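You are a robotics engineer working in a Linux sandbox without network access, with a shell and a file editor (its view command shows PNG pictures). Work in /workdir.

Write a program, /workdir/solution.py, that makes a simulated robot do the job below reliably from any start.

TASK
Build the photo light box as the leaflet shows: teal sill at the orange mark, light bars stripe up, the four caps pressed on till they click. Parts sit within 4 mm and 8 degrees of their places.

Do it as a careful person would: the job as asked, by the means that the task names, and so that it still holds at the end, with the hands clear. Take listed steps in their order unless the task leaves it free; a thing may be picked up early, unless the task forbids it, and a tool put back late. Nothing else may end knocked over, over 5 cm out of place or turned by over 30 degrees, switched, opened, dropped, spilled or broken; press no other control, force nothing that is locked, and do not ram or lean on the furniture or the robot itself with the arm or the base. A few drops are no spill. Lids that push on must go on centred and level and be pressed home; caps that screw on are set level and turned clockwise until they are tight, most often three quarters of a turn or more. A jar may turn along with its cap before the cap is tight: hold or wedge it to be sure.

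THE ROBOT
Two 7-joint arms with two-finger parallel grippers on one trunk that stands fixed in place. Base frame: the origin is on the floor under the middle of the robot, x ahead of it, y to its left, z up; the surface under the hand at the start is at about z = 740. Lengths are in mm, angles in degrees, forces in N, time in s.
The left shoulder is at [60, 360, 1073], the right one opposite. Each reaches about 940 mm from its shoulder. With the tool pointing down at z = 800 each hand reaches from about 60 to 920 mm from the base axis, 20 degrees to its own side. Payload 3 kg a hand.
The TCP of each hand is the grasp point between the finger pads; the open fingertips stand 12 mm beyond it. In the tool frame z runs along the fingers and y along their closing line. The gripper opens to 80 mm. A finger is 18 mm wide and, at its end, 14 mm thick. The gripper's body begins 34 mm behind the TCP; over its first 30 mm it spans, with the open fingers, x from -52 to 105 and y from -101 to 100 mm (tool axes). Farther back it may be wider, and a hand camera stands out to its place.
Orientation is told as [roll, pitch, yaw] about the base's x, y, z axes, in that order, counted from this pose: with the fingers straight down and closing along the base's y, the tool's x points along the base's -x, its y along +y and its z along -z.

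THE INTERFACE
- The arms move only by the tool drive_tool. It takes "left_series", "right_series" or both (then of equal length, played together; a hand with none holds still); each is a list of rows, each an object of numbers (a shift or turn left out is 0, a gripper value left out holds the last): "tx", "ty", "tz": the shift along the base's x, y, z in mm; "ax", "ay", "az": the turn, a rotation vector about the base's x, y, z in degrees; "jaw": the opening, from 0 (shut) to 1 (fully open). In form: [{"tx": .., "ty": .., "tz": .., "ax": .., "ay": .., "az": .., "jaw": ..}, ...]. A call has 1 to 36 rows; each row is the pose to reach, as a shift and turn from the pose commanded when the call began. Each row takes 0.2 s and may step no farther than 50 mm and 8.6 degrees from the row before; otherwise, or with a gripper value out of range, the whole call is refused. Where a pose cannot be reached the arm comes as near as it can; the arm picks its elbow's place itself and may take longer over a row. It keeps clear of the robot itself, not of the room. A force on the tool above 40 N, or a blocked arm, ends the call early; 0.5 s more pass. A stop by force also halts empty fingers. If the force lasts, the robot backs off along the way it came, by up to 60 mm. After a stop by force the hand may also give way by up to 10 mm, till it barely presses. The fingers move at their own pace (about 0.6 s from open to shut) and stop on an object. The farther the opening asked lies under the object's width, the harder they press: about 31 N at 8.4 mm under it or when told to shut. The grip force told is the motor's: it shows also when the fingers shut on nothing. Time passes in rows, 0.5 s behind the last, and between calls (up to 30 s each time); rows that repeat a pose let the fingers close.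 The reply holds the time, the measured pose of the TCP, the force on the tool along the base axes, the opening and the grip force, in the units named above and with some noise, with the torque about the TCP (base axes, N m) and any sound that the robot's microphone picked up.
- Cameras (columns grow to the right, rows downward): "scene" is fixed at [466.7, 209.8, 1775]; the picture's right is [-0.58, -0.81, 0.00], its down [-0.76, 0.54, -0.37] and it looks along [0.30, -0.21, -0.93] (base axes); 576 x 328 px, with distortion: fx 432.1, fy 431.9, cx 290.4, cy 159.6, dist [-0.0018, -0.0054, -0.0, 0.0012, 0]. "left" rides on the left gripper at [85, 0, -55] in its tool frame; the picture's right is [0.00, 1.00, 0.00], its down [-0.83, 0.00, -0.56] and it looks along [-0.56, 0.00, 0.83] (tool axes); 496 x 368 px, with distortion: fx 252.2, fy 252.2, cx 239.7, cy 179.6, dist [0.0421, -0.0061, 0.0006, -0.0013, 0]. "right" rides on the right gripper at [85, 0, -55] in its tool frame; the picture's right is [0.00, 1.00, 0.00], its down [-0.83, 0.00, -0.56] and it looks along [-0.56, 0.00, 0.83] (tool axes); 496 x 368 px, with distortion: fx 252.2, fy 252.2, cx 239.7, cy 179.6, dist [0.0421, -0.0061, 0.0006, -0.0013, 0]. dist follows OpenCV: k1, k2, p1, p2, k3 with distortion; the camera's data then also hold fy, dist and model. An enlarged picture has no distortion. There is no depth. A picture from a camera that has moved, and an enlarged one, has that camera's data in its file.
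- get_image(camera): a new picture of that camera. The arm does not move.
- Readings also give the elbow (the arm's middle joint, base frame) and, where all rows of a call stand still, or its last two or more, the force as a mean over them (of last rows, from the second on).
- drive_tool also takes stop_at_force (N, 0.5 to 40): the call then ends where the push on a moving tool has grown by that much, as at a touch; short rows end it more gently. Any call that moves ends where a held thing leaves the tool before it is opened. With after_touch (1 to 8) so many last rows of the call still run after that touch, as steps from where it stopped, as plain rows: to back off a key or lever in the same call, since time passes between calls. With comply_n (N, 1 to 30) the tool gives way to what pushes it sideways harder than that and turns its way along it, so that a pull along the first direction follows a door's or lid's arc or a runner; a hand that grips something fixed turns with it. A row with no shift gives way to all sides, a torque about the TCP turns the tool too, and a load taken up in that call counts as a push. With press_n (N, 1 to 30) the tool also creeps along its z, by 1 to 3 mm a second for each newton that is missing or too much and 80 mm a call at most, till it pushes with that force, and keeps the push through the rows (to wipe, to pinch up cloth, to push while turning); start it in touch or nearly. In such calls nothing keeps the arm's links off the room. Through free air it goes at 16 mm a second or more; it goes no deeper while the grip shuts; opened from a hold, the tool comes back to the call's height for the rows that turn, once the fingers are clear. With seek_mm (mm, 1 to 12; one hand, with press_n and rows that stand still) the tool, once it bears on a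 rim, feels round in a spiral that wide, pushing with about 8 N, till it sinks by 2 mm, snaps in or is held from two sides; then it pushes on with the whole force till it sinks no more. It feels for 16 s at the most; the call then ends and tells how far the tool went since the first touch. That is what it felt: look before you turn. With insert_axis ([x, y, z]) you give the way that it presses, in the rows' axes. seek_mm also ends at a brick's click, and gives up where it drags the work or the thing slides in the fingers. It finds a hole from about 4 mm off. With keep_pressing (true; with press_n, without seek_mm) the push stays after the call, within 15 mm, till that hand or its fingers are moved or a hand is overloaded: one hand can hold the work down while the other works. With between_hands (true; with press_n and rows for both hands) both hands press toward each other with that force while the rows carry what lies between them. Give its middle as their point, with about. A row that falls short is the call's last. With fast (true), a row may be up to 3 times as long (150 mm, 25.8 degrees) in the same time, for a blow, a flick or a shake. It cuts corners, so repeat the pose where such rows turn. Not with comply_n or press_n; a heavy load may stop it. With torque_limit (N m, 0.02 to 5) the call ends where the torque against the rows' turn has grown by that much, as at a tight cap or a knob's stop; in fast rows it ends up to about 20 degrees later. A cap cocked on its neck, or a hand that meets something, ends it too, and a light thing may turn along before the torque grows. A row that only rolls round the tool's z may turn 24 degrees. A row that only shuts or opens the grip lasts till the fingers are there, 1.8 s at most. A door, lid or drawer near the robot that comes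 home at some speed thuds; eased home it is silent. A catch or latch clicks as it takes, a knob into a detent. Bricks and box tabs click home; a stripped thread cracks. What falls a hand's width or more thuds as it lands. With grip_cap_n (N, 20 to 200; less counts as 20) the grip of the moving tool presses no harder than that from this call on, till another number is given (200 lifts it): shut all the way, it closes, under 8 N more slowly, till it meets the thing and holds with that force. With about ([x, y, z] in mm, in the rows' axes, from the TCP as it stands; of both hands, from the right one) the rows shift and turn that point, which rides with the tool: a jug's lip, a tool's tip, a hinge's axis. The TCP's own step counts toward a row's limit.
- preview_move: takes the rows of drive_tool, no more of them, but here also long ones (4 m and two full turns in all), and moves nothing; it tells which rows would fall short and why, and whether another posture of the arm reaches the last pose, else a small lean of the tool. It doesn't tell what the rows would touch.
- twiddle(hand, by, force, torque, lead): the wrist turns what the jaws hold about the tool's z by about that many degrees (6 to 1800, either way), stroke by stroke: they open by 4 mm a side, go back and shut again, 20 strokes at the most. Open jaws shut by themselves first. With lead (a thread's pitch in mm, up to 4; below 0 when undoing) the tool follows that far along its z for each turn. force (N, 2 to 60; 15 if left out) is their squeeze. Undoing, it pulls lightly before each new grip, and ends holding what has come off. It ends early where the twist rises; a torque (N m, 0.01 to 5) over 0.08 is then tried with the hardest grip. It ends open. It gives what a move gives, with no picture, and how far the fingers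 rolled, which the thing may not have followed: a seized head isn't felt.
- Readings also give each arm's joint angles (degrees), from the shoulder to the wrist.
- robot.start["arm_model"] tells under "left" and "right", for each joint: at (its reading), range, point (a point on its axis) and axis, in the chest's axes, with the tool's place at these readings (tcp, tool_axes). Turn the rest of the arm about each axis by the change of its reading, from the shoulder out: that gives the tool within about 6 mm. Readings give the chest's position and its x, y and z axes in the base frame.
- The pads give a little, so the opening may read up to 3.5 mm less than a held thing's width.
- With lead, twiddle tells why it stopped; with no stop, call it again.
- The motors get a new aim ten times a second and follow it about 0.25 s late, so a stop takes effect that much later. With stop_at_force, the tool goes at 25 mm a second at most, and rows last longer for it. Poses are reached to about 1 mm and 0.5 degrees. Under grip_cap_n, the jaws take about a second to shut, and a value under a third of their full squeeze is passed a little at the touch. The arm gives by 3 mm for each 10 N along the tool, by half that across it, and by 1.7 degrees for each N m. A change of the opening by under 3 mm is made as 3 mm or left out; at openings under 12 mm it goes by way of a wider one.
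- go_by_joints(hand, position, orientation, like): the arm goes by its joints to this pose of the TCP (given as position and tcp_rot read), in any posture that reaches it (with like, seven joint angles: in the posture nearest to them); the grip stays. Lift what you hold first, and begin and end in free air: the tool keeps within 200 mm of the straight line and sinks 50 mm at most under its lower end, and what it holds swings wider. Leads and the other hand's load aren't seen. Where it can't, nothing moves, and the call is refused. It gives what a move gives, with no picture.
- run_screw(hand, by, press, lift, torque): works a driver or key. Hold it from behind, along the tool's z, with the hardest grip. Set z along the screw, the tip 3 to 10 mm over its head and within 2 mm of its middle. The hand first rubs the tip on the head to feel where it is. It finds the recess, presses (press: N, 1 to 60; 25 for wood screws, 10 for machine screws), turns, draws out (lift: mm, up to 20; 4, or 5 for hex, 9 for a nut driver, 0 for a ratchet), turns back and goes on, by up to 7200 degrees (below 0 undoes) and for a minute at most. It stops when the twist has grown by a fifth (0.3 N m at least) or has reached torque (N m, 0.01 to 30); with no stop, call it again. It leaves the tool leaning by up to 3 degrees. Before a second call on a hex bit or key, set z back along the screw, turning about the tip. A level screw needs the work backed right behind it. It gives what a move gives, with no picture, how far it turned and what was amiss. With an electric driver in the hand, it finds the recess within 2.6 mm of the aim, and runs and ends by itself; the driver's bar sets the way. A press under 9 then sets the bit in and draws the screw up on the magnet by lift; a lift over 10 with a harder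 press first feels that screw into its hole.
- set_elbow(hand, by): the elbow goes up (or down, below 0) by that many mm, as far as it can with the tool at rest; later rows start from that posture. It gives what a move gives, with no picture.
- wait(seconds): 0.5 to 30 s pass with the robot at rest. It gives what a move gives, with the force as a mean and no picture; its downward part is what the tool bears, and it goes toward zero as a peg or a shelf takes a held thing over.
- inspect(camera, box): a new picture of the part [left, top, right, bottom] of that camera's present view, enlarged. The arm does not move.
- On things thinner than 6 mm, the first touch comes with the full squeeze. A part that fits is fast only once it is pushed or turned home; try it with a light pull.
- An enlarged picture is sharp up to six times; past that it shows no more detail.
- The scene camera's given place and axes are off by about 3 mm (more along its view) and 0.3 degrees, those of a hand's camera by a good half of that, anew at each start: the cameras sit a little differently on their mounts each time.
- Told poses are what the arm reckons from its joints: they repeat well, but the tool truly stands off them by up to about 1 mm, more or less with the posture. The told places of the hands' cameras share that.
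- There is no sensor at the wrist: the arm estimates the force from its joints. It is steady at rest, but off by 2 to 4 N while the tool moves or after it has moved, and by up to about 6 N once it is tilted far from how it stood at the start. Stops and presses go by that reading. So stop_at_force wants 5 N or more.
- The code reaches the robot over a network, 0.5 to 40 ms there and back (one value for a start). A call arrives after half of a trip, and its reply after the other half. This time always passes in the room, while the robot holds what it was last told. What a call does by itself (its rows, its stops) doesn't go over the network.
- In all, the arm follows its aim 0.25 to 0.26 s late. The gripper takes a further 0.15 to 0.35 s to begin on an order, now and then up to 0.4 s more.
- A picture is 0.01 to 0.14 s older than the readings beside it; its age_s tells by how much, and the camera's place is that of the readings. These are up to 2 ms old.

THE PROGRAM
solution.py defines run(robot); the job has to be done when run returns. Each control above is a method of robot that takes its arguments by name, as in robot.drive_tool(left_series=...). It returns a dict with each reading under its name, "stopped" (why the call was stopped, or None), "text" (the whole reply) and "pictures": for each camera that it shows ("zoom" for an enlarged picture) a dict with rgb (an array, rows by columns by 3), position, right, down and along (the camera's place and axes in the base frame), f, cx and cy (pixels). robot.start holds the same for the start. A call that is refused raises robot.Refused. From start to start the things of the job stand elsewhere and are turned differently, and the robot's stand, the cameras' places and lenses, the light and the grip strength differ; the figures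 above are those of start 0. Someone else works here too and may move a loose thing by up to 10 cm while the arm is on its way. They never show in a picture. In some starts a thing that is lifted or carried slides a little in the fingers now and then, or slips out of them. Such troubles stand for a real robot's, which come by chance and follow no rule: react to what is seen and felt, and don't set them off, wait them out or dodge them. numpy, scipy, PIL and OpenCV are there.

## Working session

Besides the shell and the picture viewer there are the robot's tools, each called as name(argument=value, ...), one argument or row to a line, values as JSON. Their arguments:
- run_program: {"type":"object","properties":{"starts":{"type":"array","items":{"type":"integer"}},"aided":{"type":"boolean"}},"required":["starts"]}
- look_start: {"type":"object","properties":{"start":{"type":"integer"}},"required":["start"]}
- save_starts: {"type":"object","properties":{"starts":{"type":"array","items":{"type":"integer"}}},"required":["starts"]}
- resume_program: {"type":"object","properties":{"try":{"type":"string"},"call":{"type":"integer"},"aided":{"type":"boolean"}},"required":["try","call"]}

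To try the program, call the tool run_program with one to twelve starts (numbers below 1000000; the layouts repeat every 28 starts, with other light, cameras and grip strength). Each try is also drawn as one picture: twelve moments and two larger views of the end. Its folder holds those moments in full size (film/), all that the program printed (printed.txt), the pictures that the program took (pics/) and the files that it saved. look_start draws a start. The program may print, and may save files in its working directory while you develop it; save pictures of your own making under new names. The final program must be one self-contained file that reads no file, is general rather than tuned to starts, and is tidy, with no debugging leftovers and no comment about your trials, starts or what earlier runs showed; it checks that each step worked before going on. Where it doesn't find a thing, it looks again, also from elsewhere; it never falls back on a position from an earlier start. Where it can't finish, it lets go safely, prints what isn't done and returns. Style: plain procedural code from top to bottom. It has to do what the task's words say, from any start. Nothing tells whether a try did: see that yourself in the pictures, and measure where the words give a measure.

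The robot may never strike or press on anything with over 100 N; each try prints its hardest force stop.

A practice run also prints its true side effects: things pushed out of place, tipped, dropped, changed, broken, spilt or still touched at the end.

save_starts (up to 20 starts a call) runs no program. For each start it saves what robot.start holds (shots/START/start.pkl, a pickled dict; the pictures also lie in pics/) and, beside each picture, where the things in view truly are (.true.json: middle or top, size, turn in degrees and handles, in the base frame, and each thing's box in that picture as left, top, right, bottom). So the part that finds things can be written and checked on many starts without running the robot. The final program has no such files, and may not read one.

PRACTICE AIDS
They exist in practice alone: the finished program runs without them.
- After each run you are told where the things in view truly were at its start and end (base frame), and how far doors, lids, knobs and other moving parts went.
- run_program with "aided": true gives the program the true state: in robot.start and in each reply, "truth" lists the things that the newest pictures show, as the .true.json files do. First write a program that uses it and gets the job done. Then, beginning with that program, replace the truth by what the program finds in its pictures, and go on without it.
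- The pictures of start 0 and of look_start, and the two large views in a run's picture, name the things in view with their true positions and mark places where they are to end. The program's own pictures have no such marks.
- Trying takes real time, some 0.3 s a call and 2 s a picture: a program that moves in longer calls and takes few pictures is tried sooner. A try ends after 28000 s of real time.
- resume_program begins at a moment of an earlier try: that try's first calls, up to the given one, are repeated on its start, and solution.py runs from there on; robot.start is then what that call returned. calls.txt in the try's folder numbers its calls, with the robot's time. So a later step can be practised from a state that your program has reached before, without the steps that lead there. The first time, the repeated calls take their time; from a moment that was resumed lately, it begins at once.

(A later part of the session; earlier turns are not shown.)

```bash
cd /workdir && cat src/c_fit.py src/e_look.py
```

```text
# ---------------------------------------------------------------- fitting edges to pictures

def project(view, points):
    q = (np.asarray(points, float) - view["eye"][:3, 3]) @ view["eye"][:3, :3]
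    depth = np.maximum(q[..., 2], 1e-3)
    x, y = np.clip(q[..., 0] / depth, -3, 3), np.clip(q[..., 1] / depth, -3, 3)
    if view["dist"] is not None:
        k1, k2, p1, p2, k3 = view["dist"]
        r = np.minimum(x * x + y * y, 2)
        s = 1 + r * (k1 + r * (k2 + r * k3))
        x, y = x * s + 2 * p1 * x * y + p2 * (r + 2 * x * x), y * s + p1 * (r + 2 * y * y) + 2 * p2 * x * y
    return np.stack([x * view["f"] + view["cx"], y * view["f"] + view["cy"]], -1)


def inside(view, pixels, border):
    size = np.array(view["image"].shape[1::-1])
    return ((pixels > border) & (pixels < size - 1 - border)).all(-1)


def sample(image, pixels):
    pixels = pixels.astype(np.float32)
    return cv2.remap(image, pixels[..., 0], pixels[..., 1], cv2.INTER_LINEAR, borderMode=cv2.BORDER_REPLICATE)


def slopes(view, blur):
    """The picture's colour gradients along its rows and columns at that scale; if faint, against those about them."""
    blur = round(float(np.clip(blur, 0.7, 5)) * 2 + 0.01) / 2
    if blur not in view:
        image = cv2.GaussianBlur(view["image"], (0, 0), blur)
        view[blur] = [cv2.Sobel(image, cv2.CV_32F, a, 1 - a, ksize=1) * (blur + 0.5) for a in (1, 0)]
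        if view.get("faint"):
            around = cv2.GaussianBlur(np.hypot(*norm(view[blur])), (0, 0), 12)
            view[blur] = np.array(view[blur]) * 14 / (3 + around[..., None])
    return view[blur]


def edge_strength(view, blur, pixels, across):
    """The step in colour at these pixels, taken across each point's edge."""
    gx, gy = slopes(view, blur)
    return norm(sample(gx, pixels) * across[:, None, None, 0] + sample(gy, pixels) * across[:, None, None, 1])


def edge_points(view, outline, T):
    """The visible points of an outline: their pixels, normals and motion with the pose."""
    eye = view["eye"][:3, 3]
    rows, own = outline(put(inv(T), eye))
    world = put(T, rows[:, :3])
    pixels = project(view, world)
    keep = inside(view, pixels, 4)
    keep[keep] = ~(hidden(eye, world[keep], moved(T, own), -0.2) | hidden(eye, world[keep], view["cover"], 0.8))
    rows, pixels = rows[keep], pixels[keep]
    along = project(view, put(T, rows[:, :3] + 0.01 * rows[:, 3:])) - pixels
    along /= np.maximum(norm(along), 1e-9)[:, None]
    motion = np.stack([project(view, put(T @ pose(d[:3], d[3:]), rows[:, :3])) - pixels
                       for d in 0.01 * np.eye(6)], -1) * 100
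    scale = view["f"] / np.median(norm(world[keep] - eye)) if keep.any() else 1.0
    return dict(view=view, rows=rows, pixels=pixels, along=along, across=along[:, ::-1] * (-1, 1), motion=motion,
                scale=scale)


def nearest_edges(points, reach):
    """For each point, how far across its edge the picture's edge lies, and how clear that is."""
    reach = max(reach * points["scale"], 2.0)
    steps = np.arange(-np.ceil(reach) - 1, np.ceil(reach) + 1.1, 0.5)
    line = points["pixels"][:, None] + steps[None, :, None] * points["across"][:, None]
    stride = max(0.4 * points["scale"], 1.0) * points["along"][:, None]
    strength = sum(edge_strength(points["view"], 0.12 * points["scale"], line + k * stride, points["across"])
                   for k in (-1, 0, 1)) / 3
    before, middle, after = strength[:, :-2], strength[:, 1:-1], strength[:, 2:]
    merit = np.sqrt(middle) * ((middle >= before) & (middle > after)) / (1 + (steps[1:-1] / reach) ** 2)
    pick = np.arange(len(merit)), merit.argmax(1)
    bend = np.minimum(before[pick] - 2 * middle[pick] + after[pick], -1e-6)
    offset = steps[1:-1][pick[1]] + 0.25 * np.clip((before[pick] - after[pick]) / bend, -1, 1)
    return offset, np.clip((middle[pick] - 6) / 24, 0, 1) * (merit[pick] > 0)


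def refine(views, outline, guess, spread, change, reaches):
    """Improves a change of pose by robust least squares; also gives the share of edges that agree."""
    for reach in reaches:
        normal = np.diag(1 / np.maximum(spread, 1e-4) ** 2)
        pull = -normal @ change
        weight = count = 0.0
        for view in views:
            points = edge_points(view, outline, guess @ pose(change[:3], change[3:]))
            if not len(points["pixels"]):
                continue
            offset, clear = nearest_edges(points, reach)
            slope = np.einsum("ni,nij->nj", points["across"], points["motion"])
            noise = max(0.5, 0.12 * points["scale"])
            w = clear / (1 + (offset / max(noise, 0.35 * reach * points["scale"])) ** 2) / (2.5 * noise) ** 2
            normal += slope.T @ (slope * w[:, None])
            pull += slope.T @ (offset * w)
            weight += (clear * np.exp(-0.5 * (offset / (1.8 * noise)) ** 2)).sum()
            count += len(offset)
        change = change + np.linalg.solve(normal, pull)
    return change, weight / max(count, 12, 25 * len(views) - 25)


def about(outline, pivot):
    """The same outline, told in a frame that stands at the pivot."""
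    back = inv(pivot)

    def turned(eye):
        rows, solids = outline(put(pivot, eye))
        return np.c_[put(back, rows[:, :3]), rows[:, 3:] @ back[:3, :3].T], moved(back, solids)
    return turned


def fit(views, outline, guess, spread, search=None, pivot=np.eye(4)):
    """The pose near a guess at which an outline matches the pictures best.

    spread: how far the guess may be off (mm and degrees, in the pivot's axes); search: the same for a wider,
    coarse search that comes first. Gives the pose and the share of edges that agree.
    """
    spread, outline, guess = np.array(spread, float), about(outline, pivot), guess @ pivot
    starts = [np.zeros(6)]
    if search is not None:
        search = np.array(search, float)
        sets = [p for p in (edge_points(v, outline, guess) for v in views) if len(p["pixels"])]
        random = np.random.default_rng(0)
        tries, size = random.uniform(-1, 1, (3000, 6)) * search, search / 8
        for blur in (0.7, 0.4, 0.25):
            score = np.zeros(len(tries))
            for p in sets:
                some = slice(None, None, len(p["pixels"]) // 120 + 1)
                pixels = p["pixels"][some, None] + np.einsum("nij,kj->nki", p["motion"][some], tries)
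                strength = edge_strength(p["view"], blur * p["scale"], pixels, p["across"][some])
                score += (strength / (strength + 40)).sum(0) * some.step
            starts = []
            for candidate in tries[np.argsort(-score)[:400]]:
                if len(starts) < 5 and all((np.abs(candidate - s) > search / 6).any() for s in starts):
                    starts.append(candidate)
            tries = np.repeat(starts, 200, 0) + random.normal(size=(200 * len(starts), 6)) * size
            size = size / 2.5
        spread = np.maximum(spread, search)
    results = [refine(views, outline, guess, spread, s, (1.2, 0.8, 0.6)) for s in starts]
    change = max(results, key=lambda r: r[1])[0]
    change, support = refine(views, outline, guess, spread, change, (0.5, 0.4, 0.4))
    return guess @ pose(change[:3], change[3:]) @ inv(pivot), support


# ---------------------------------------------------------------- looking

MOUNT = pose((85, 0, -55), (0, -33.82, 0)) @ spun(90)       # a hand's camera in the tool frame
FINGER_EDGES = np.vstack([rows for s in SIGNS for rows in (
    line((9, s * 9.45, -4.5), (9, s * 9.45, 7.5), 12), line((9, s * 3, 9.5), (9, s * 9.5, 9.5), 6),
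    line((-9, s * 3, -5.6), (-9, s * 9, -5.6), 6), line((9, s * 3, -5.6), (9, s * 9, -5.6), 6))])
ON_TABLE = np.array([1.0, 1, 0, 0, 0, 1])


def as_view(shot):
    eye = pose(shot["position"])
    eye[:3, :3] = Rotation.from_matrix(np.c_[shot["right"], shot["down"], shot["along"]]).as_matrix()
    return dict(image=shot["rgb"].astype(np.float32), eye=eye, f=shot["f"], cx=shot["cx"], cy=shot["cy"],
                dist=shot.get("dist"))


def foreseen(hand, T):
    """The view that the hand's camera has at that tool pose."""
    return dict(S.lens[hand], eye=T @ S.mount[hand])


def cover(hand, T, subjects):
    """All that may hide the subjects from the hand's camera at that tool pose."""
    load = [] if any(part is S.held for part in subjects) else carried(hand)
    return S.holders + part_solids(subjects) + moved(T, finger_solids(opening(hand)) + load)


def picture(hand, subjects, points=None, margin=0.0):
    """A new picture of some parts, enlarged as far as these points and a margin about them allow."""
    view = foreseen(hand, tool(hand))
    size = np.array(view["image"].shape[1::-1])
    low, high = np.zeros(2), size * 1.0
    if points is not None:
        pixels = project(view, points)
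        border = margin * view["f"] / norm(points - view["eye"][:3, 3])[:, None]
        low, high = np.clip((pixels - border).min(0), 0, size), np.clip((pixels + border).max(0), 0, size)
    half = size / 2 * np.clip(((high - low) / size).max(), 1 / 6, 1)
    if half[0] > 0.45 * size[0]:
        view = as_view(act("get_image", camera=hand)["pictures"][hand])
    else:
        middle = np.clip((low + high) / 2, half, size - half)
        box = [int(v) for v in np.r_[middle - half, middle + half].round()]
        view = as_view(act("inspect", camera=hand, box=box)["pictures"]["zoom"])
    T = view["eye"] @ inv(MOUNT)
    T[:3, 3] = S.now[hand + "_position"]
    return dict(view, tool=T, eye=T @ S.mount[hand], opening=opening(hand), cover=cover(hand, T, subjects))


def corners(solids, grow=0.0):
    signs = np.array([(i, j, k) for i in SIGNS for j in SIGNS for k in SIGNS])
    return np.vstack([put(at, signs * (half + grow)) for at, half, _ in solids])


def viewpoint(hand, near, points, subjects, slab=None, shun=None):
    """A tool pose near the given one and turned alike, from which most of the points are to be seen.

    slab: the pose of a thin plate that must not be seen edge on; shun: a pose to keep well aside from.
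    """
    steps = (0, -30, 30, -60, 60, -100, 100)
    shifts = np.array([(x, y, z) for x in steps for y in steps for z in (0, 25, 50, 90)], float)
    shifts = shifts[np.argsort(norm(shifts), kind="stable")]
    poses = np.array([pose(s + S.attempt % 3 * np.array([-8, 8, 12])) @ near for s in shifts])
    usable = in_reach(hand, poses, 2) & (clearance(hand, poses, opening(hand), carried(hand)) > 10)
    if slab is not None:
        usable &= np.abs((inv(slab) @ poses @ S.mount[hand])[:, 1, 3]) > 25
    if shun is not None:
        ray = unit(points.mean(0) - (shun @ S.mount[hand])[:3, 3])
        usable &= norm(np.cross(poses[:, :3, 3] - shun[:3, 3], ray)) > 55
    best, most = None, -np.inf
    for T, length in zip(poses[usable], norm(shifts[usable])):
        if 1 - length / 400 < most:
            break
        view = foreseen(hand, T)
        seen = inside(view, project(view, points), 18)
        seen[seen] = ~hidden(view["eye"][:3, 3], points[seen], cover(hand, T, subjects), 1.5)
        if seen.mean() - length / 400 > most:
            best, most = T, seen.mean() - length / 400
    if best is None:
        raise Trouble(f"the {hand} hand has no place to look from")
    return best


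def nearest_hand(point):
    return min(S.hands, key=lambda hand: norm(point - S.shoulder[hand]))


def heading(hand, point):
    return np.degrees(np.arctan2(*(point - S.shoulder[hand])[1::-1]))


def overlook(point, turn, back=110, height=340):
    """Takes a hand, turned by that much, to where it sees the table about a point from well above."""
    hand = S.busy if S.held else nearest_hand(point)
    facing = flat(point * (1, 1, 0), heading(hand, point) - turn * SIDE[hand])
    travel(hand, drawn_in(hand, facing @ pose((-back, 0, TABLE + height)) @ DOWN))
    if opening(hand) < 75 and not S.held:
        set_opening(hand, 80)
    rest()
    return hand


# ---------------------------------------------------------------- finding the things

def colour_mask(view, name, gain=1.0):
    """Where the picture has the colour of that kind of part; a gain over 1 makes up for glare."""
    image = cv2.GaussianBlur(view["image"], (0, 0), 0.7)
    bright = image[image.min(2) >= np.percentile(image.min(2), 97)].mean(0)
    hue, strength, light = cv2.split(cv2.cvtColor(image * (bright.mean() / bright).astype(np.float32) / 255,
                                                  cv2.COLOR_RGB2HSV))
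    light, strength = light / (bright.mean() / 255), gain * strength
    return dict(base=(hue > 12) & (hue < 36) & (strength > 0.64) & (light > 0.45),
                rail=(hue > 188) & (hue < 232) & (strength > 0.36) & (light > 0.6 - 0.45 * (strength - 0.36)),
                bar=(hue > 43) & (hue < 70) & (strength > 0.42) & (light > 0.45),
                backdrop=(light < 0.33) & (hue > 150), diffuser=(strength < 0.14) & (light > 0.58),
                sill=(hue > 160) & (hue < 192) & (strength > 0.45),
                cap=(((hue < 9) & (strength > 0.45)) | ((hue > 338) & (strength > 0.27))) & (light > 0.2),
                plinth=(hue > 212) & (hue < 250) & (strength > 0.4) & (light < 0.65),
                roof=(strength < 0.14) & (light > 0.66))[name].astype(np.uint8)


def on_plane(view, pixels, z):
    lens = np.array([[view["f"], 0, view["cx"]], [0, view["f"], view["cy"]], [0, 0, 1]])
    dist = None if view["dist"] is None else np.array(view["dist"], float)
    rays = cv2.undistortPoints(np.array(pixels, float).reshape(-1, 1, 2), lens, dist)[:, 0]
    rays = np.c_[rays, np.ones(len(rays))] @ view["eye"][:3, :3].T
    return view["eye"][:3, 3] + rays * ((z - view["eye"][2, 3]) / np.minimum(rays[:, 2:], -1e-3))


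# The patch of colour that gives a part away: its height on the part and the ranges of its length and width.
PATCHES = dict(base=(DECK, (85, 120), (3, 45)), rail=(8, (150, 195), (14, 42)), bar=(10, (66, 95), (2, 14)),
               sill=(20, (115, 170), (1, 50)), cap=(9, (12, 36), (9, 27)), plinth=(22, (36, 68), (32, 60)),
               roof=(8, (150, 190), (108, 145)))
TILTS = dict(plinth=15, roof=3)         # how such a part leans where it lies over a tray's edge


def patches(view, name):
    """Rough poses for the parts of a kind, from the patches of their colour."""
    height, lengths, widths = PATCHES[name]
    found = []
    for gain in (1, 1.2, 1.45, 1.75, 0.85):
        for contour in cv2.findContours(colour_mask(view, name, gain), cv2.RETR_LIST, cv2.CHAIN_APPROX_NONE)[0]:
            if len(contour) < 10:
                continue
            points = on_plane(view, contour, KINDS[name].rest + height)[:, :2]
            middle, (length, width), yaw = cv2.minAreaRect(points.astype(np.float32))
            if width > length:
                length, width, yaw = width, length, yaw + 90
            at = flat((*middle, KINDS[name].rest), yaw)
            poses = [at @ flat((0, s * (87 + width / 2), 0), s * 90) for s in SIGNS] if name == "base" else [at]
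            if lengths[0] < length < lengths[1] and widths[0] < width < widths[1]:
                found += [T for T in poses if all(norm((T - other)[:3, 3]) > 6 for other in found)]
    return found


def marked(view, at):
    """Whether the base, if it stands at that pose, is more orange where its mark should be than beside it."""
    pixels = project(view, put(at, [[(x, y, DECK) for y in range(-45, 46, 5)] for x in (-91, -83)]))
    warmth = sample(view["image"], pixels) @ (1, 0, -1)
    return np.median((warmth[0] - warmth[1]) * inside(view, pixels[0], 1)) > 15


def box_outline(eye):
    """The edges of the base and of all that has been put on it."""
    pieces = [(KINDS[part.kind], part.place) for part in placed(*KINDS)] + [(KINDS["base"], np.eye(4))]
    return (np.vstack([about(piece.outline, inv(at))(eye)[0] for piece, at in pieces]),
            [solid for piece, at in pieces for solid in moved(at, piece.solids)])


def sightings(hand, view, name):
    """The poses at which the picture shows parts of a kind, the clearest first."""
    found, outline = [], box_outline if name == "base" else KINDS[name].outline
    for guess in patches(view, name):
        if hidden(view["eye"][:3, 3], guess[None, :3, 3], S.leaflet, 0)[0]:
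            continue
        close = picture(hand, S.parts, corners(moved(guess, KINDS[name].solids)), 15)
        top = pose(PATCHES[name][0] * UP)
        search = np.array([8, 8, 0, 0, 0, 4 * (KINDS[name].turns < 24)])
        at, support = fit([close], outline, guess, search + (0, 0, 2, 0, 0, 0), search)
        for yaw in range(0, 360, 45) if name in TILTS and support < 0.82 else ():
            tilted = guess @ top @ pose(-2 * UP, put(spun(yaw), (TILTS[name], 0, 0))) @ inv(top)
            search = np.array([5, 5, 2, TILTS[name] / 3, TILTS[name] / 3, search[5]])
            other, better = fit([close], outline, tilted, search, search, top)
            if better > support:
                at, support = other, better
        if support > 0.5 and (name != "base" or marked(close, at)):
            found.append((support, at))
    found = [at for _, at in sorted(found, key=lambda f: -f[0])]
    return [at for k, at in enumerate(found) if all(norm((at - other)[:2, 3]) > 12 for other in found[:k])]


def tray_outline(name):
    (x0, x1), (y0, y1) = TRAYS[name]["x"], TRAYS[name]["y"]
    return fixed([rectangle((x1 - x0) / 2 - 6, (y1 - y0) / 2 - 6, 0, (40, 40), 6, ((x0 + x1) / 2, (y0 + y1) / 2))])


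def find_tray(hand, view, name):
    """A tray's pose, from the two parts in its first rests and from its rim."""
    beams = sorted(sightings(hand, view, name)[:2], key=lambda at: norm(at[:2, 3]))
    guesses = []
    for at in beams:
        at = flat((*at[:2, 3], FELT), yaw_of(at) + 90)
        at = at if at[:2, 0] @ at[:2, 3] > 0 else at @ spun(180)
        guesses += [at @ pose((-x, -y, 0)) for _, x, y in TRAYS[name]["holds"][:2]]
    agreed = [a for a in guesses[:2] for b in guesses[2:] if norm(a[:3, 3] - b[:3, 3]) < 12]
    fits = [fit([view], tray_outline(name), guess, 2 * ON_TABLE, 3 * ON_TABLE) for guess in agreed or guesses]
    tray, support = max(fits, key=lambda f: f[1], default=(None, 0))
    return tray if agreed or support > 0.55 else None


def add_part(name, at, lost=False):
    """Enters a part; its spread tells how far it may lie from where it is thought to be."""
    tilt, height = dict(plinth=(6, 3), roof=(3, 3)).get(name, (0.2, 0.4))
    spread = (6, 4, 0.4, 4.5, 0.2, 1.5) if name in SLABS else (6, 6, height, tilt, tilt, 1.5 * (KINDS[name].turns < 24))
    part = SimpleNamespace(kind=name, at=at, origin=at, spread=np.array(spread), lost=lost, in_hand=None, place=None)
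    S.parts.append(part)
    return part


def add_tray(name, tray):
    """Enters a tray, its holders and the parts to be expected in them."""
    S.trays[name] = tray
    S.furniture += moved(tray, [block(TRAYS[name]["x"], TRAYS[name]["y"], (-8, 0.5))])
    for held, x, y in TRAYS[name]["holds"]:
        at = tray @ flat((x, y, 0), 90)
        S.holders += moved(at, holder_solids(held))
        S.furniture += moved(at, holder_solids(held))
        add_part(held, raised(at, KINDS[held].rest - FELT + S.base.at[2, 3] - TABLE))


def missing(part):
    part.lost = True
    return Trouble(f"the {part.kind} is not where it was")


def placed(*names):
    return [part for part in S.parts if part.kind in names and part.place is not None]


def loose(name):
    return [part for part in S.parts if part.kind == name and part.place is None]


def tray_middle(name):
    return put(S.trays[name], (np.mean(TRAYS[name]["x"]), np.mean(TRAYS[name]["y"]), 0))


def survey():
    """Finds the base and the two trays, and from them where the leaflet stands."""
    for bearing in (20, -20, 50, -50, 0, 35, -35, 70, -70):
        hand = overlook(put(flat((0, 0, TABLE), bearing), (760, 0, 0)), 25 * S.attempt)
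        view = picture(hand, S.parts)
        for name in TRAYS:
            tray = None if name in S.trays else find_tray(hand, view, name)
            if tray is not None:
                S.trays[name] = tray
        for at in sightings(hand, view, "base")[:1] if S.base is None else ():
            S.base = add_part("base", at)
        if S.base and len(S.trays) == 2:
            break
    else:
        raise Trouble("the base and the two trays were not all found")
    forward = unit(sum(tray[:3, 0] for tray in S.trays.values()))
    S.bench = flat((0, 0, TABLE), np.degrees(np.arctan2(forward[1], forward[0])))
    rims = put(inv(S.bench), corners([solid for name, tray in S.trays.items() for solid in moved(
        tray, [block(TRAYS[name]["x"], TRAYS[name]["y"], 0)])]))
    S.front, S.back = rims[:, 0].min(), rims[:, 0].max()
    leaflet = S.bench @ pose((S.back + 10, 0, 0), (0, 28, 0))
    S.furniture += moved(leaflet, [block((0, 100), 900, (0, 340))])
    S.leaflet = moved(leaflet, [block((50, 100), 900, (0, 340))])
    S.hands = [hand for hand in HANDS if norm((S.base.at[:3, 3] - S.shoulder[hand])[:2]) < 900
               or any(hand == nearest_hand(tray_middle(name)) for name in TRAYS)]


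def take_stock(name):
    """Looks at a tray once more, for its exact place and for the parts that lie loose on it."""
    wanted = TRAYS[name]["loose"]
    for turn in (0, 90, 45):
        hand = overlook(tray_middle(name), turn)
        view = picture(hand, S.parts)
        if not loose(name):
            tray = find_tray(hand, view, name)
            add_tray(name, S.trays[name] if tray is None else tray)
        for lying, count in wanted.items():
            for at in sightings(hand, view, lying) if len(loose(lying)) < count else ():
                if len(loose(lying)) < count and all(norm(part.at[:2, 3] - at[:2, 3]) > 14 for part in loose(lying)):
                    add_part(lying, at if lying in TILTS else flat((*at[:2, 3], S.base.at[2, 3] + 8), yaw_of(at)))
        if all(len(loose(lying)) == count for lying, count in wanted.items()):
            return
    for lying, count in wanted.items():
        while len(loose(lying)) < count:
            add_part(lying, pose(tray_middle(name)), lost=True)


def calibrate(hand):
    """Finds how the hand's camera sits, from its own fingers and from the base seen from three sides."""
    looks = []
    for turn in (160, 80, 0):
        facing = flat(S.base.at[:3, 3], heading(hand, S.base.at[:3, 3]) - turn * SIDE[hand])
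        travel(hand, drawn_in(hand, facing @ pose((-35, 0, 255)) @ DOWN))
        set_opening(hand, 80)
        view = picture(hand, [S.base], corners(moved(S.base.at, [block(95, 95, (DECK, DECK))])), 6)
        at, support = fit([view], KINDS["base"].outline, S.base.at, (8, 8, 6, 0.5, 0.5, 3), (10, 10, 5, 0, 0, 2))
        if support < 0.5 or any(norm(at[:2, 3] - T[:2, 3]) > 16 for _, _, T in looks):
            raise missing(S.base)
        looks.append((view, KINDS["base"].outline, at))
    rows = FINGER_EDGES + np.sign(FINGER_EDGES) * (0, opening(hand) / 2, 0, 0, 0, 0)
    views = [dict(picture(hand, [], put(tool(hand), rows[s * rows[:, 1] > 0, :3]), 8), cover=[]) for s in SIGNS]
    at, support = fit(views, fixed([rows]), views[0]["tool"], (4, 4, 4, 0.4, 0.4, 0.4), (5, 5, 5, 0, 0, 0))
    looks += [(view, fixed([rows]), at) for view in views if support > 0.4]
    matches = []
    for index, (view, outline, at) in enumerate(looks):
        points = edge_points(view, outline, at)
        offset, clear = nearest_edges(points, 0.4)
        matches.append((view, points["rows"], points["pixels"] + offset[:, None] * points["across"], points["across"],
                        np.sqrt(clear) / max(points["scale"] / 4, 1), index < 3))

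    def misfit(x):
        base = flat((*looks[2][2][:2, 3], TABLE), yaw_of(looks[2][2])) @ pose(x[6:9], x[9:12])
        errors = [x / np.r_[3, 3, 3, 0.3, 0.3, 0.3, 9, 9, 1.5, 0.2, 0.2, 3, np.full(9, 0.2)]]
        for index, (view, rows, pixels, across, weight, on_base) in enumerate(matches):
            at = pose(x[12 + 3 * index:15 + 3 * index]) @ base if on_base else view["tool"]
            seen = project(dict(view, eye=view["tool"] @ MOUNT @ pose(x[:3], x[3:6])), put(at, rows[:, :3]))
            error = dot(seen - pixels, across)[:, 0] * weight
            errors.append(error / np.sqrt(1 + np.abs(error)))
        return np.concatenate(errors), base

    x = least_squares(lambda x: misfit(x)[0], np.zeros(21)).x
    S.mount[hand] = MOUNT @ pose(x[:3], x[3:6])
    base = misfit(x)[1]
    S.base.at = flat(base[:3, 3], yaw_of(base))
```

```bash
cd /workdir && cat src/e_lost.py; cat dev/hooks.py dev/x7.py dev/x8.py dev/force.py dev/x9.py; cat dev/sum.sh; cat dev/resume.txt
```

```text
# ---------------------------------------------------------------- finding a part again, however it lies

LOOK_ALIKE = [("diffuser", "roof", "base"), ("backdrop", "bar", "plinth"), ("post",) + SLABS + BEAMS]
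OVER = pose(turn=(180, 0, 0))
# Parts that are known by a patch on one face: the patch's colour and its shape.
MARKS = dict(plinth=[("plinth", drum(24, (21.9, 22)))],
             bar=[("bar", block(40, 3, (9.9, 10))), ("diffuser", block(58, 6, (0, 0.1)))])


def region_of(view, solid):
    region = np.zeros(view["image"].shape[:2], np.uint8)
    cv2.fillConvexPoly(region, cv2.convexHull(project(view, corners([solid], 2)).round().astype(np.int32)), 1)
    return region > 0


def evidence(view, part, colour):
    """For each pixel, how much it speaks for the part. A post is known by its streaks, any other by a colour."""
    if colour in view:
        return view[colour]
    scale = view["f"] / (view["eye"][2, 3] - TABLE)
    if part.kind == "post":
        gx, gy = (slope.mean(2) for slope in slopes(view, 0.7))
        signs = np.dstack([gx * gx - gy * gy, 2 * gx * gy]) / (gx * gx + gy * gy + 25 ** 2)[..., None]
    else:
        signs = 2 * colour_mask(view, colour).astype(np.float32) - 1
        spot = put(inv(S.bench), on_plane(view, np.indices(signs.shape[::-1]).T, TABLE))[:, 0].reshape(signs.shape)
        signs[(spot < S.front - 70) | (spot > S.back + 60)] = 0
    alike = next((names for names in LOOK_ALIKE if colour in names[:3]), ()) + (part.kind, "post")
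    for other in S.parts:
        for solid in moved(other.at, KINDS[other.kind].solids) if not other.lost else ():
            region = region_of(view, solid)
            if other.kind in alike:
                signs[region] = 0
            elif part.kind != "post":
                signs[region] = np.maximum(signs[region], -0.15)
    for solid in moved(view["tool"], finger_solids(view["opening"])):
        signs[region_of(view, solid)] = 0
    signs[[0, -1]] = signs[:, [0, -1]] = 0
    view[colour] = cv2.GaussianBlur(signs, (0, 0), (2.0 if part.kind == "post" else 1.0) * scale)
    return view[colour]


def skin(solid, count):
    """Points spread evenly over a solid about its middle, and their normals."""
    _, half, is_round = solid
    spots = 2 * ((np.arange(count)[:, None] * (0.8192, 0.6710, 0.5497) + 0.37) % 1) - 1
    axis = np.searchsorted(np.cumsum(1 / half) / (1 / half).sum(), (np.arange(count) + 0.5) / count)
    normals = np.eye(3)[axis] * np.sign(spots)
    spots = np.where(normals != 0, normals, spots)
    if is_round:
        spots[:, :2] = unit(spots[:, :2]) * np.abs(spots[:, :2]).max(1, keepdims=True)
        normals[axis < 2] = spots[axis < 2] * (1, 1, 0)
    return spots * half, normals


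def agreement(view, signs, name, mark, poses):
    """From -1 to 1, how well the evidence agrees with a solid of the part at each of these poses of its middle."""
    middles, turns = poses[:, :3, 3], poses[:, :3, :3]
    ray = unit(view["eye"][:3, 3] - middles)
    if name == "post":
        axis = middles[:, None] + np.linspace(-58, 58, 10)[:, None] * turns[:, None, :, 2]
        side = np.cross(ray, turns[:, :, 2])
        x, y = unit(np.diff(project(view, axis[:, [0, -1]]), axis=1)).transpose(2, 0, 1)
        streaks = [dot(sample(signs, project(view, axis + offset * unit(side)[:, None])),
                       np.dstack([y * y - x * x, -2 * x * y])).mean((1, 2)) for offset in (-8, -3, 3, 8)]
        return (np.min(streaks, 0) + np.mean(streaks, 0) / 3) * np.minimum(4 * norm(side), 1)
    points, normals = skin(mark, 150)
    offset = (mark[0] - KINDS[name].solids[0][0])[:3, 3]
    facing = np.maximum(ray[:, None] @ turns @ normals.T, 0)[:, 0] * (normals @ offset >= 0)
    seen = sample(signs, project(view, middles[:, None] + (points + offset) @ turns.transpose(0, 2, 1)))
    return (facing * seen).sum(1) / np.sqrt(facing.sum(1) * 75 + 1)


def rough_poses(part, views, near, radius, colour, mark):
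    """Some poses, within a radius of a point, at which the part explains the pictures well."""
    random = np.random.default_rng(0)
    at, half, is_round = KINDS[part.kind].solids[0]
    signs = [evidence(view, part, colour) for view in views]
    room, found, many = S.furniture[:-1] + part_solids([part]), [], 12000
    tries = np.tile(np.eye(4), (many, 1, 1))
    tilts = np.radians(random.choice([0, 0, 0, 0, 20, 45, 70, 80, 90, 90, 90], many))
    tries[:, :3, :3] = Rotation.from_euler("ZXZ", np.c_[random.uniform(0, 7, many), tilts,
                                                        random.integers(0, 4, many) * np.pi / 2]).as_matrix()
    tries = tries @ OVER if mark[0][2, 3] < at[2, 3] else tries
    heights = TABLE + np.abs(tries[:, 2, :3]) @ half + random.exponential(22, many)
    for k, view in enumerate(views):
        odds = norm(signs[k]) ** 2 if part.kind == "post" else np.maximum(signs[k], 0)
        pixels = np.c_[np.nonzero(odds + 1)[::-1]]
        within = norm(on_plane(view, pixels, heights.mean()) - near) < 2 * radius + 200
        odds = (odds.ravel().astype(float) + 1e-6) * within
        picks = pixels[random.choice(len(odds), len(heights[k::len(views)]), p=odds / odds.sum())]
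        tries[k::len(views), :3, 3] = on_plane(view, picks, heights[k::len(views), None])

    def shape(poses):
        return poses[:, :3, :3] * half @ poses[:, :3, :3].transpose(0, 2, 1)

    def merit(poses):
        score = np.mean([agreement(view, s, part.kind, mark, poses) for view, s in zip(views, signs)], 0)
        score -= 0.05 * (norm((poses[:, :3, 3] - near)[:, :2]) / radius) ** 4
        for other in found:
            apart, unlike = norm(poses[:, :3, 3] - other[:3, 3]), norm(norm(shape(poses) - shape(other[None])))
            score -= apart < half.max() if is_round else apart + unlike < half.max() / 2
        best = np.argsort(-score)[:400]
        gap = gaps(poses[best, None], half[None] * (0.8 if is_round else 1), room)
        return best[np.argsort(0.01 * np.maximum(np.abs(gap) - 4, 0) - score[best])]

    for _ in range(2 if is_round or part.kind in MARKS else 3):
        poses = tries
        for size in 0.78 ** np.arange(14):
            best = merit(poses)[:int(15 + 120 * size)]
            noise = random.normal(size=(1200, 6)) * random.uniform(0.2, 1.3, (1200, 1)) * size
            noise[:len(best)] = 0
            poses = poses[np.resize(best, 1200)]
            poses[:, :3, 3] += noise[:, :3] * (3 + half.max() / 10)
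            poses[:, :3, :3] = poses[:, :3, :3] @ Rotation.from_rotvec(noise[:, 3:] * 0.25).as_matrix()
        found.append(poses[0])
    return [T @ inv(at) for T in found]


def ways_to_lie(name, at):
    """Poses that are hard to tell from this one by colour alone."""
    middle, _, is_round = KINDS[name].solids[0]
    centre = at @ middle
    level = pose(centre[:3, 3])
    level[:3, :3] = np.c_[centre[:3, 0], unit(np.cross(UP, centre[:3, 0])), np.zeros(3)]
    level[:3, 2] = np.cross(level[:3, 0], level[:3, 1])
    poses = [centre, centre @ OVER]
    if is_round:
        level = pose(centre[:3, 3])
        poses += [level, level @ OVER] + [level @ spun(yaw) @ pose(turn=(0, 90, 0)) for yaw in range(0, 360, 45)]
    elif name in BEAMS + ("sill",):
        poses += [level @ pose(turn=(roll, 0, 0)) for roll in range(-90, 270, 30)]
    elif name == "post":
        poses = [T @ pose(z * UP) for T in poses for z in (-12, -4, 4, 12)]
        if abs(centre[2, 2]) > 0.7:
            poses += [pose((*centre[:2, 3], z)) @ middle for z in (FELT - 4, TABLE + DECK)]
        poses = [T @ spun(yaw) for T in poses for yaw in (0, 45)]
    lowest = dict(post=-0.7, bar=-2, cap=-2, plinth=-2).get(name, -0.01)
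    return [T @ inv(middle) for T in poses if T[2, 2] > lowest]


def marks_of(name):
    return MARKS.get(name, [(name, KINDS[name].solids[0])])


def telltale(part, views, at):
    """How well that shows which tells this pose from like ones: a post's pin, any other part's colours."""
    if part.kind == "post":
        return fit(views, pin_outline, at, np.full(6, 0.3))[1]
    middle = (at @ KINDS[part.kind].solids[0][0])[None]
    return np.mean([agreement(view, evidence(view, part, colour), part.kind, mark, middle)[0]
                    for view in views for colour, mark in marks_of(part.kind)])


def best_fit(part, views, guess):
    """The best fit of the part near a guess, in a pose that none of its like takes up; and its merit."""
    kind = KINDS[part.kind]
    middle, half, is_round = kind.solids[0]
    search = np.r_[4, 4, 4, np.minimum(np.degrees(4 / np.sqrt(half @ half - half ** 2)), 20)]
    search[5] *= kind.turns < 24
    fits = [fit(views, kind.outline, T, search, search, middle) for T in ways_to_lie(part.kind, guess)]
    others = S.furniture[:1] + part_solids([other for other in S.parts if other.kind != part.kind])
    room = gaps(np.array([[T @ middle] for T, _ in fits]), half[None] * (0.7 if is_round else 1), others)
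    return max(((T, (support + 0.3 * telltale(part, views, T)) * (gap > -4)) for (T, support), gap in zip(fits, room)),
               key=lambda f: f[1])


def looks_at(point, subjects, margin, turns):
    """For each set of points, pictures of it from the sides that these turns of the hand give."""
    views = []
    for turn in turns:
        hand = overlook(point, turn + 10 * (S.attempt % 2))
        views.append([picture(hand, [], points, margin) for points in subjects])
    return list(zip(*views))


def find_again(part):
    """Looks for a lost part, first about its last place, then on the trays and between them."""
    kind, part.lost = KINDS[part.kind], True
    spots = sorted([tray_middle(name) for name in TRAYS] + [S.base.at[:3, 3]], key=lambda s: norm(s - part.at[:3, 3]))
    found = []
    for near, radius in [(np.r_[part.at[:2, 3], TABLE], 130)] + [(spot, 220) for spot in spots]:
        views, = looks_at(near, [near + ring(radius, 0, 12)[:, :3]], 20, (0, 70, 140))
        guesses = [best_fit(part, views, T)[0] for colour, mark in marks_of(part.kind)
                   for T in rough_poses(part, views, near, radius, colour, mark)]
        if norm(part.origin[:2, 3] - near[:2]) < radius:
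            guesses.append(best_fit(part, views, part.origin)[0])
        closer = looks_at(near, [corners(moved(T, kind.solids)) for T in guesses], 15, (140, 70, 0))
        found += [best_fit(part, views, T) for views, T in zip(closer, guesses)]
        at, merit = max(found, key=lambda f: f[1])
        if merit > 0.55:
            break
    if merit < 0.42:
        raise Trouble(f"the {part.kind} was not found")
    part.at, part.lost, part.spread = at, False, np.array([3, 3, 2, 2, 2, 2.0 * (kind.turns < 24)])


def find_base_again():
    """Looks for the base after it has been moved; what stands on it has gone along."""
    for turn in (0, 45, 90, 135):
        hand = overlook(S.base.at[:3, 3], turn)
        for at in sightings(hand, picture(hand, S.parts), "base")[:1]:
            at = flat((*at[:2, 3], S.base.at[2, 3]), yaw_of(at))
            for part in placed(*KINDS):
                part.at = at @ inv(S.base.at) @ part.at
            S.base.at, S.base.lost = at, False
            return
    raise Trouble("the base was not found")



# ======== dev hooks
import pickle, time, sys, os, traceback
np.set_printoptions(precision=2, suppress=True, linewidth=200)
DEV=SimpleNamespace(n=0, calls=0, save=1, truth=[])
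_fit=fit
NAME=dict(base='light box base',plinth='show plinth',post='grooved post',backdrop='backdrop panel',diffuser='diffuser panel',sill='front sill',rail='side rail',bar='light bar',cap='corner cap',roof='diffuser roof')
CZ=dict(base=22,plinth=11,post=79.5,backdrop=52.5,diffuser=52.5,sill=14,rail=4,bar=5,cap=7,roof=13)
_print=print
def log(*a,**k):
    with open('log.txt','a') as f: _print(*a,file=f,**k)
def print(*a,**k):
    log('PRINT',*a); _print(DEV.calls,*[str(x)[:130] for x in a],**k)
def slim(v): return dict({k:x for k,x in v.items() if isinstance(k,str)},image=v['image'].astype(np.uint8))
def state(): return dict({k:v for k,v in vars(S).items() if k not in('robot','now','lens')},plan=None)
def draw_fit(views,outline,T):
    ims=[]
    for v in views:
        im=np.clip(v['image'],0,255).astype(np.uint8).copy()
        p=edge_points(v,outline,T)
        if len(p['pixels']):
            o,cl=nearest_edges(p,0.4); ok=cl*np.exp(-0.5*(o/(1.8*max(0.5,0.12*p['scale'])))**2)>0.4
            for u,k in zip(p['pixels'],ok): cv2.circle(im,(int(round(u[0]*16)),int(round(u[1]*16))),14,(0,255,0) if k else (255,0,255),-1,cv2.LINE_AA,4)
        ims.append(im)
    return np.hstack([i[:min(len(j) for j in ims)] for i in ims])[...,::-1]
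def fit(views, outline, guess, spread, search=None, pivot=np.eye(4)):
    T,s=_fit(views,outline,guess,spread,search,pivot)
    fr=sys._getframe(1); fr=fr.f_back if fr.f_code.co_name.startswith('<') else fr
    who=fr.f_code.co_name
    if who=='best_fit' or (who=='follow_slide' and s<0.3 and len(fr.f_locals['slides'])>1): return T,s
    DEV.n+=1; c=inv(guess@pivot)@T@pivot
    log(f'  fit{DEV.n} {who} sup {s:.2f} at {T[:3,3]} d {c[:3,3]} {turn_of(c)}')
    if DEV.save:
        cv2.imwrite(f'fit{DEV.n:03d}.jpg',draw_fit(views,outline,T))
        pickle.dump(dict(views=[slim(v) for v in views],guess=guess,spread=spread,search=search,who=who,T=T,held=S.held,piv=pivot,kind=[k for k in KINDS if KINDS[k].outline is outline]),open(f'fit{DEV.n:03d}.pkl','wb')) if DEV.save==2 else None
    return T,s
_act=act
def act(name, **a):
    DEV.calls+=1; r=_act(name,**a)
    if 'left_position' in r and name not in('inspect','get_image'):
        open('joints.txt','a').write(f"{DEV.calls} {name} "+' '.join(f"{r[h+'_position']} {r[h+'_tcp_rot']} {r[h+'_joint angles']} {r[h+'_force']} {r[h+'_grip_width']}" for h in HANDS if h==S.busy)+'\n')
    if r.get('stopped'): log('  STOP',DEV.calls,r['stopped'].split('; the commanded')[0])
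    if 'truth' in r and name in('inspect','get_image'):
        tr=r['truth']; tr=tr['things'] if isinstance(tr,dict) else tr; DEV.truth+=tr
        open('truth.txt','a').write(f"{DEV.calls} fit{DEV.n+1} t{r.get('time')} held {S.held.kind if S.held else None}: "+'; '.join(f"{t['name']} {t['centre']} {t['yaw']} {t['tilt']}" for t in tr)+'\n')
    DEV.text=r['text']
    for l in r['text'].split('\n') if name!='preview_move' else ():
        if any(w in l for w in('sound','click','thud','short','heard')): log('  TEXT',DEV.calls,l)
    return r
def checkpoint(tag):
    d=state(); d['lens']={h:dict(slim(v),image=np.zeros(v['image'].shape,np.uint8)) for h,v in S.lens.items()}
    pickle.dump(d,open(f'state_{DEV.calls}.pkl','wb')); log('== checkpoint',tag,'call',DEV.calls,'t',S.now['time'])
def restore(robot,path):
    vars(S).update(pickle.load(open(path,'rb'))); S.robot=robot; S.now=robot.start
    DEV.calls=int(path.split('_')[-1][:-4])
    if 'left_position' not in S.now: rest()
_fetch=fetch
def fetch(plan):
    log('PLAN' if plan.place is not None else 'SHIFT',plan.part.kind,plan.hand,round(plan.cost,1),plan.way.lean,plan.way.pads[:3,3],plan.skew,getattr(plan,'fall',0)); _fetch(plan)
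_lower=lower
def lower(hand,depth,force):
    r=_lower(hand,depth,force)
    if getattr(DEV,'aim',None) is not None and S.held: log('   lowered',put(inv(DEV.aim)@tool(hand)@S.held.in_hand,KINDS[S.held.kind].tips).ravel(),S.now[hand+'_force'])
    return r
_insert=insert
def insert(plan,aim):
    DEV.aim=aim
    try:
        ok=_insert(plan,aim)
        if not ok: picture(plan.hand,[],put(tool(plan.hand)@plan.part.in_hand,KINDS[plan.part.kind].tips),25); log('   MISS',DEV.calls)
        return ok
    finally: DEV.aim=None
_install=install
def install(name,place):
    _install(name,place); checkpoint(name)
_looks_at=looks_at
def looks_at(*a):
    r=_looks_at(*a); DEV.looks.append((a,[[slim(v) for v in vs] for vs in r])); return r
_find_again=find_again
def find_again(part):
    DEV.looks=[]; DEV.truth=[]; before=pickle.dumps((state(),part)); c=DEV.calls; t=time.time(); checkpoint('lost '+part.kind)
    try: _find_again(part); m=put(part.at,CZ[part.kind]*UP); tr=min([u for u in DEV.truth if u['name']==NAME[part.kind]],key=lambda u:norm(u['centre']-m),default=None); log('FOUND',part.kind,m,'tilt',round(tilt_of(part.at)),f'{time.time()-t:.0f}s',tr and ('err',m-tr['centre'],tr['tilt'])); checkpoint('found '+part.kind)
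    finally: pickle.dump(dict(before=before,looks=DEV.looks,truth=DEV.truth,found=None if part.lost else part.at),open(f'lost_{c}_{part.kind}.pkl','wb'))
job=_run=run
def run(robot):
    try: job(robot)
    except Exception as e:
        log(traceback.format_exc()); _print('CRASH',repr(e))
        act('get_image',camera='scene')
        for h in HANDS: act('get_image',camera=h)
_salvage=salvage
def salvage(plan):
    w=plan.way; T=plan.part.at@grip_of(w)
    log('GRAB',plan.part.kind,plan.hand,f'cost {plan.cost:.0f} skew {w.skew} lean {w.lean} depth {w.depth} rise {w.rise:.0f} upright {w.upright} open {w.opening:.0f} tooltilt {180-tilt_of(T):.0f} edge',(plan.part.at@w.edge)[:3,3],'call',DEV.calls); _salvage(plan); log('SALVAGED',DEV.calls)
_hand_over=hand_over
def hand_over(grip):
    log('HANDOVER',S.busy,DEV.calls); _hand_over(grip); log('  handed',opening(S.busy))
_choose=choose
def choose(parts,place):
    t=time.time()
    try: return _choose(parts,place)
    finally:
        if time.time()-t>5: log(f'  choose took {time.time()-t:.0f}s')

_drag=drag
def drag(plan):
    log('DRAG',plan.part.kind,plan.hand,'by',plan.by,'open',plan.opening,'tooltilt',round(180-tilt_of(plan.tool)),'call',DEV.calls); _drag(plan)
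_shortfall=shortfall
def shortfall(hand,stops,laps):
    DEV.text=''; r=_shortfall(hand,stops,laps)
    if r or len(stops)==4: log('  PREVIEW',DEV.calls,hand,len(stops),'laps',laps,'tilts',round(180-tilt_of(tool(hand))),round(180-tilt_of(stops[-1])),DEV.text[:170])
    return r
DEV.save=2
DEV.save=1
def remaining():
    for name,places in STEPS:
        for place in sorted(places,key=lambda place:-norm((S.base.at@place)[:2,3])):
            if not any(norm((p.place-place)[:3,3])<1 for p in placed(name)): yield name,place
def job(robot):
    t=robot.wait(seconds=0.5)['time']; best=None
    for l in open('/workdir/dev/resume.txt').read().strip().split('\n'):
        path,n=l.split(); path='/workdir/runs/'+path
        d=os.path.dirname(path); c=int(path.split('_')[-1][:-4])
        tc=float([x for x in open(d+'/calls.txt') if x.split()[0]==str(c)][0].split()[1])
        if best is None or abs(tc+1-t)<best[0]: best=(abs(tc+1-t),path,int(n),c)
    log('RESUME',best); restore(robot,best[1]); DEV.calls+=1; rest()
    todo=list(remaining())[:best[2]]
    STEPS[:]=[(n,[p for m,p in todo if m==n]) for n,_ in STEPS]
    try: build()
    except Trouble as t: print('GAVE UP',t); log('== gave up',DEV.calls); return
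    park_both(); print('END')
DEV.arm=None; DEV.rng=None; DEV.times={}; DEV.odds={}; DEV.seed=0; DEV.rows=(2,16)
_act2=act
def act(name,**a):
    key=S.busy and S.busy+'_series'
    if DEV.arm is not None and name=='drive_tool' and S.held and list(a)==[key] and len(a[key])>3 and 'tx' in a[key][0]:
        rows=a[key]; k=DEV.arm
        if k>=len(rows): DEV.arm-=len(rows); return _act2(name,**a)
        DEV.arm=None; rows=rows[:k+2]
        for r in rows[max(k-3,0):]: r['jaw']=min(1,(KINDS[S.held.kind].width+6)/80)
        _act2(name,**{key:rows}); log('FORCED DROP',S.held.kind,k,DEV.calls)
        return _act2(name,**{key:[dict(jaw=0)]*2})
    return _act2(name,**a)
_seat2=seat
def seat(plan):
    if DEV.rng is None: DEV.rng=np.random.default_rng(int(abs(S.base.at[0,3]*1000))%100000+DEV.seed)
    p=plan.part
    if getattr(p,'dropped',0)<DEV.times.get(p.kind,1) and DEV.rng.random()<DEV.odds.get(p.kind,0):
        p.dropped=getattr(p,'dropped',0)+1; DEV.arm=int(DEV.rng.integers(*DEV.rows))
    try: _seat2(plan)
    finally: DEV.arm=None
DEV.save=1; DEV.odds=dict(plinth=0.6,backdrop=0.5,diffuser=0.4,sill=0.6,rail=0.4,bar=0.4,cap=0.3,roof=0.6); DEV.last='roof'; DEV.rows=(2,20)
STEPS[:]=STEPS[:[n for n,_ in STEPS].index(DEV.last)+1]
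def persist(step,*arguments):
    for S.attempt in range(6):
        try:
            if S.attempt: back_off()
            if S.base and S.base.lost: find_base_again()
            return step(*arguments)
        except Stuck:
            log('PRINT stuck',DEV.calls)
            if arguments[0] in LATEST and not getattr(DEV,'late_'+arguments[0],0): setattr(DEV,'late_'+arguments[0],1); raise
            last=Trouble('stuck'); break
        except Trouble as trouble:
            log('PRINT again',DEV.calls,trouble); last=trouble
    log('PRINT GAVE UP',arguments[:1],DEV.calls); checkpoint('gave up')
    if arguments and arguments[0] in SLABS+('cap','plinth'):
        S.attempt=0; back_off(); retire(); return
    raise last
#!/bin/bash
for d in /workdir/runs/$1_*; do echo "== $(basename $d)"; grep -E "PRINT|MISS|FOUND|FORCED|SHIFT|DRAG|GRAB|SALVAGED|HANDOVER|handed|took|Traceback|Error|passed its limit" $d/log.txt | sed -e 's/PRINT //' -e 's/Trying again: //' -e 's/array//g' | grep -v "slipped out" | cut -c1-150 | uniq -c | sed 's/^ *1 //'; done
039_start173/state_678.pkl 17
```

```bash
cd /workdir && cp -r src dev/src_bak6 && for d in runs/*/; do if [ -f $d/log.txt ] && ! grep -q FORCED $d/log.txt && ! grep -q RESUME $d/log.txt; then n=$(grep -c "slipped out" $d/log.txt); e=$(grep -c "is built" $d/log.txt); echo "$(basename $d) built=$e slips: $(grep -o 'the [a-z]* slipped' $d/log.txt | awk '{print $2}' | tr '\n' ' ')"; fi; done | tail -70; cat dev/sub.py
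```

```text
016_start12 built=0 slips: 
016_start2 built=0 slips: 
016_start3 built=0 slips: 
016_start4 built=0 slips: 
016_start6 built=0 slips: 
016_start8 built=0 slips: 
016_start9 built=0 slips: 
017_start16 built=0 slips: plinth 
017_start17 built=1 slips: 
017_start18 built=1 slips: 
017_start4 built=1 slips: 
017_start5 built=0 slips: bar 
017_start6 built=1 slips: 
017_start7 built=1 slips: 
017_start9 built=0 slips: 
018_start5 built=0 slips: 
019_start5 built=0 slips: 
020_start7 built=0 slips: 
022_start29 built=1 slips: 
022_start32 built=0 slips: sill 
022_start33 built=1 slips: 
022_start35 built=0 slips: 
022_start38 built=0 slips: sill 
022_start44 built=0 slips: rail 
022_start46 built=1 slips: 
022_start6 built=1 slips: cap 
028_start58 built=0 slips: 
030_start62 built=0 slips: 
030_start63 built=0 slips: 
030_start69 built=0 slips: 
030_start70 built=0 slips: 
030_start71 built=0 slips: 
030_start72 built=0 slips: 
030_start73 built=0 slips: 
030_start74 built=0 slips: 
031_start75 built=1 slips: post post 
031_start84 built=0 slips: 
031_start86 built=1 slips: 
031_start87 built=1 slips: 
031_start89 built=1 slips: cap 
031_start91 built=1 slips: 
033_start63 built=0 slips: 
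033_start64 built=0 slips: 
034_start63 built=0 slips: 
034_start64 built=0 slips: 
036_start120 built=1 slips: 
036_start121 built=1 slips: 
036_start122 built=1 slips: post 
036_start123 built=1 slips: 
036_start124 built=1 slips: 
036_start125 built=1 slips: backdrop bar 
036_start126 built=1 slips: 
036_start127 built=1 slips: rail bar 
036_start128 built=1 slips: 
036_start129 built=1 slips: 
038_start5 built=0 slips: 
039_start168 built=1 slips: cap 
039_start173 built=0 slips: 
039_start174 built=1 slips: rail 
039_start175 built=1 slips: 
039_start186 built=1 slips: bar bar 
039_start187 built=1 slips: 
042_start201 built=1 slips: 
042_start202 built=1 slips: 
042_start206 built=0 slips: backdrop diffuser 
043_start206 built=0 slips: 
044_start206 built=0 slips: 
045_start206 built=0 slips: 
046_start206 built=0 slips: 
047_start206 built=0 slips: 
def sub(path, old, new):
    s=open(path).read(); assert s.count(old)==1,(path,old,s.count(old)); open(path,'w').write(s.replace(old,new))
def cut(path, start, end, new):
    s=open(path).read(); a=s.index(start); b=s.index(end,a) if end else len(s); open(path,'w').write(s[:a]+new+s[b:])
```

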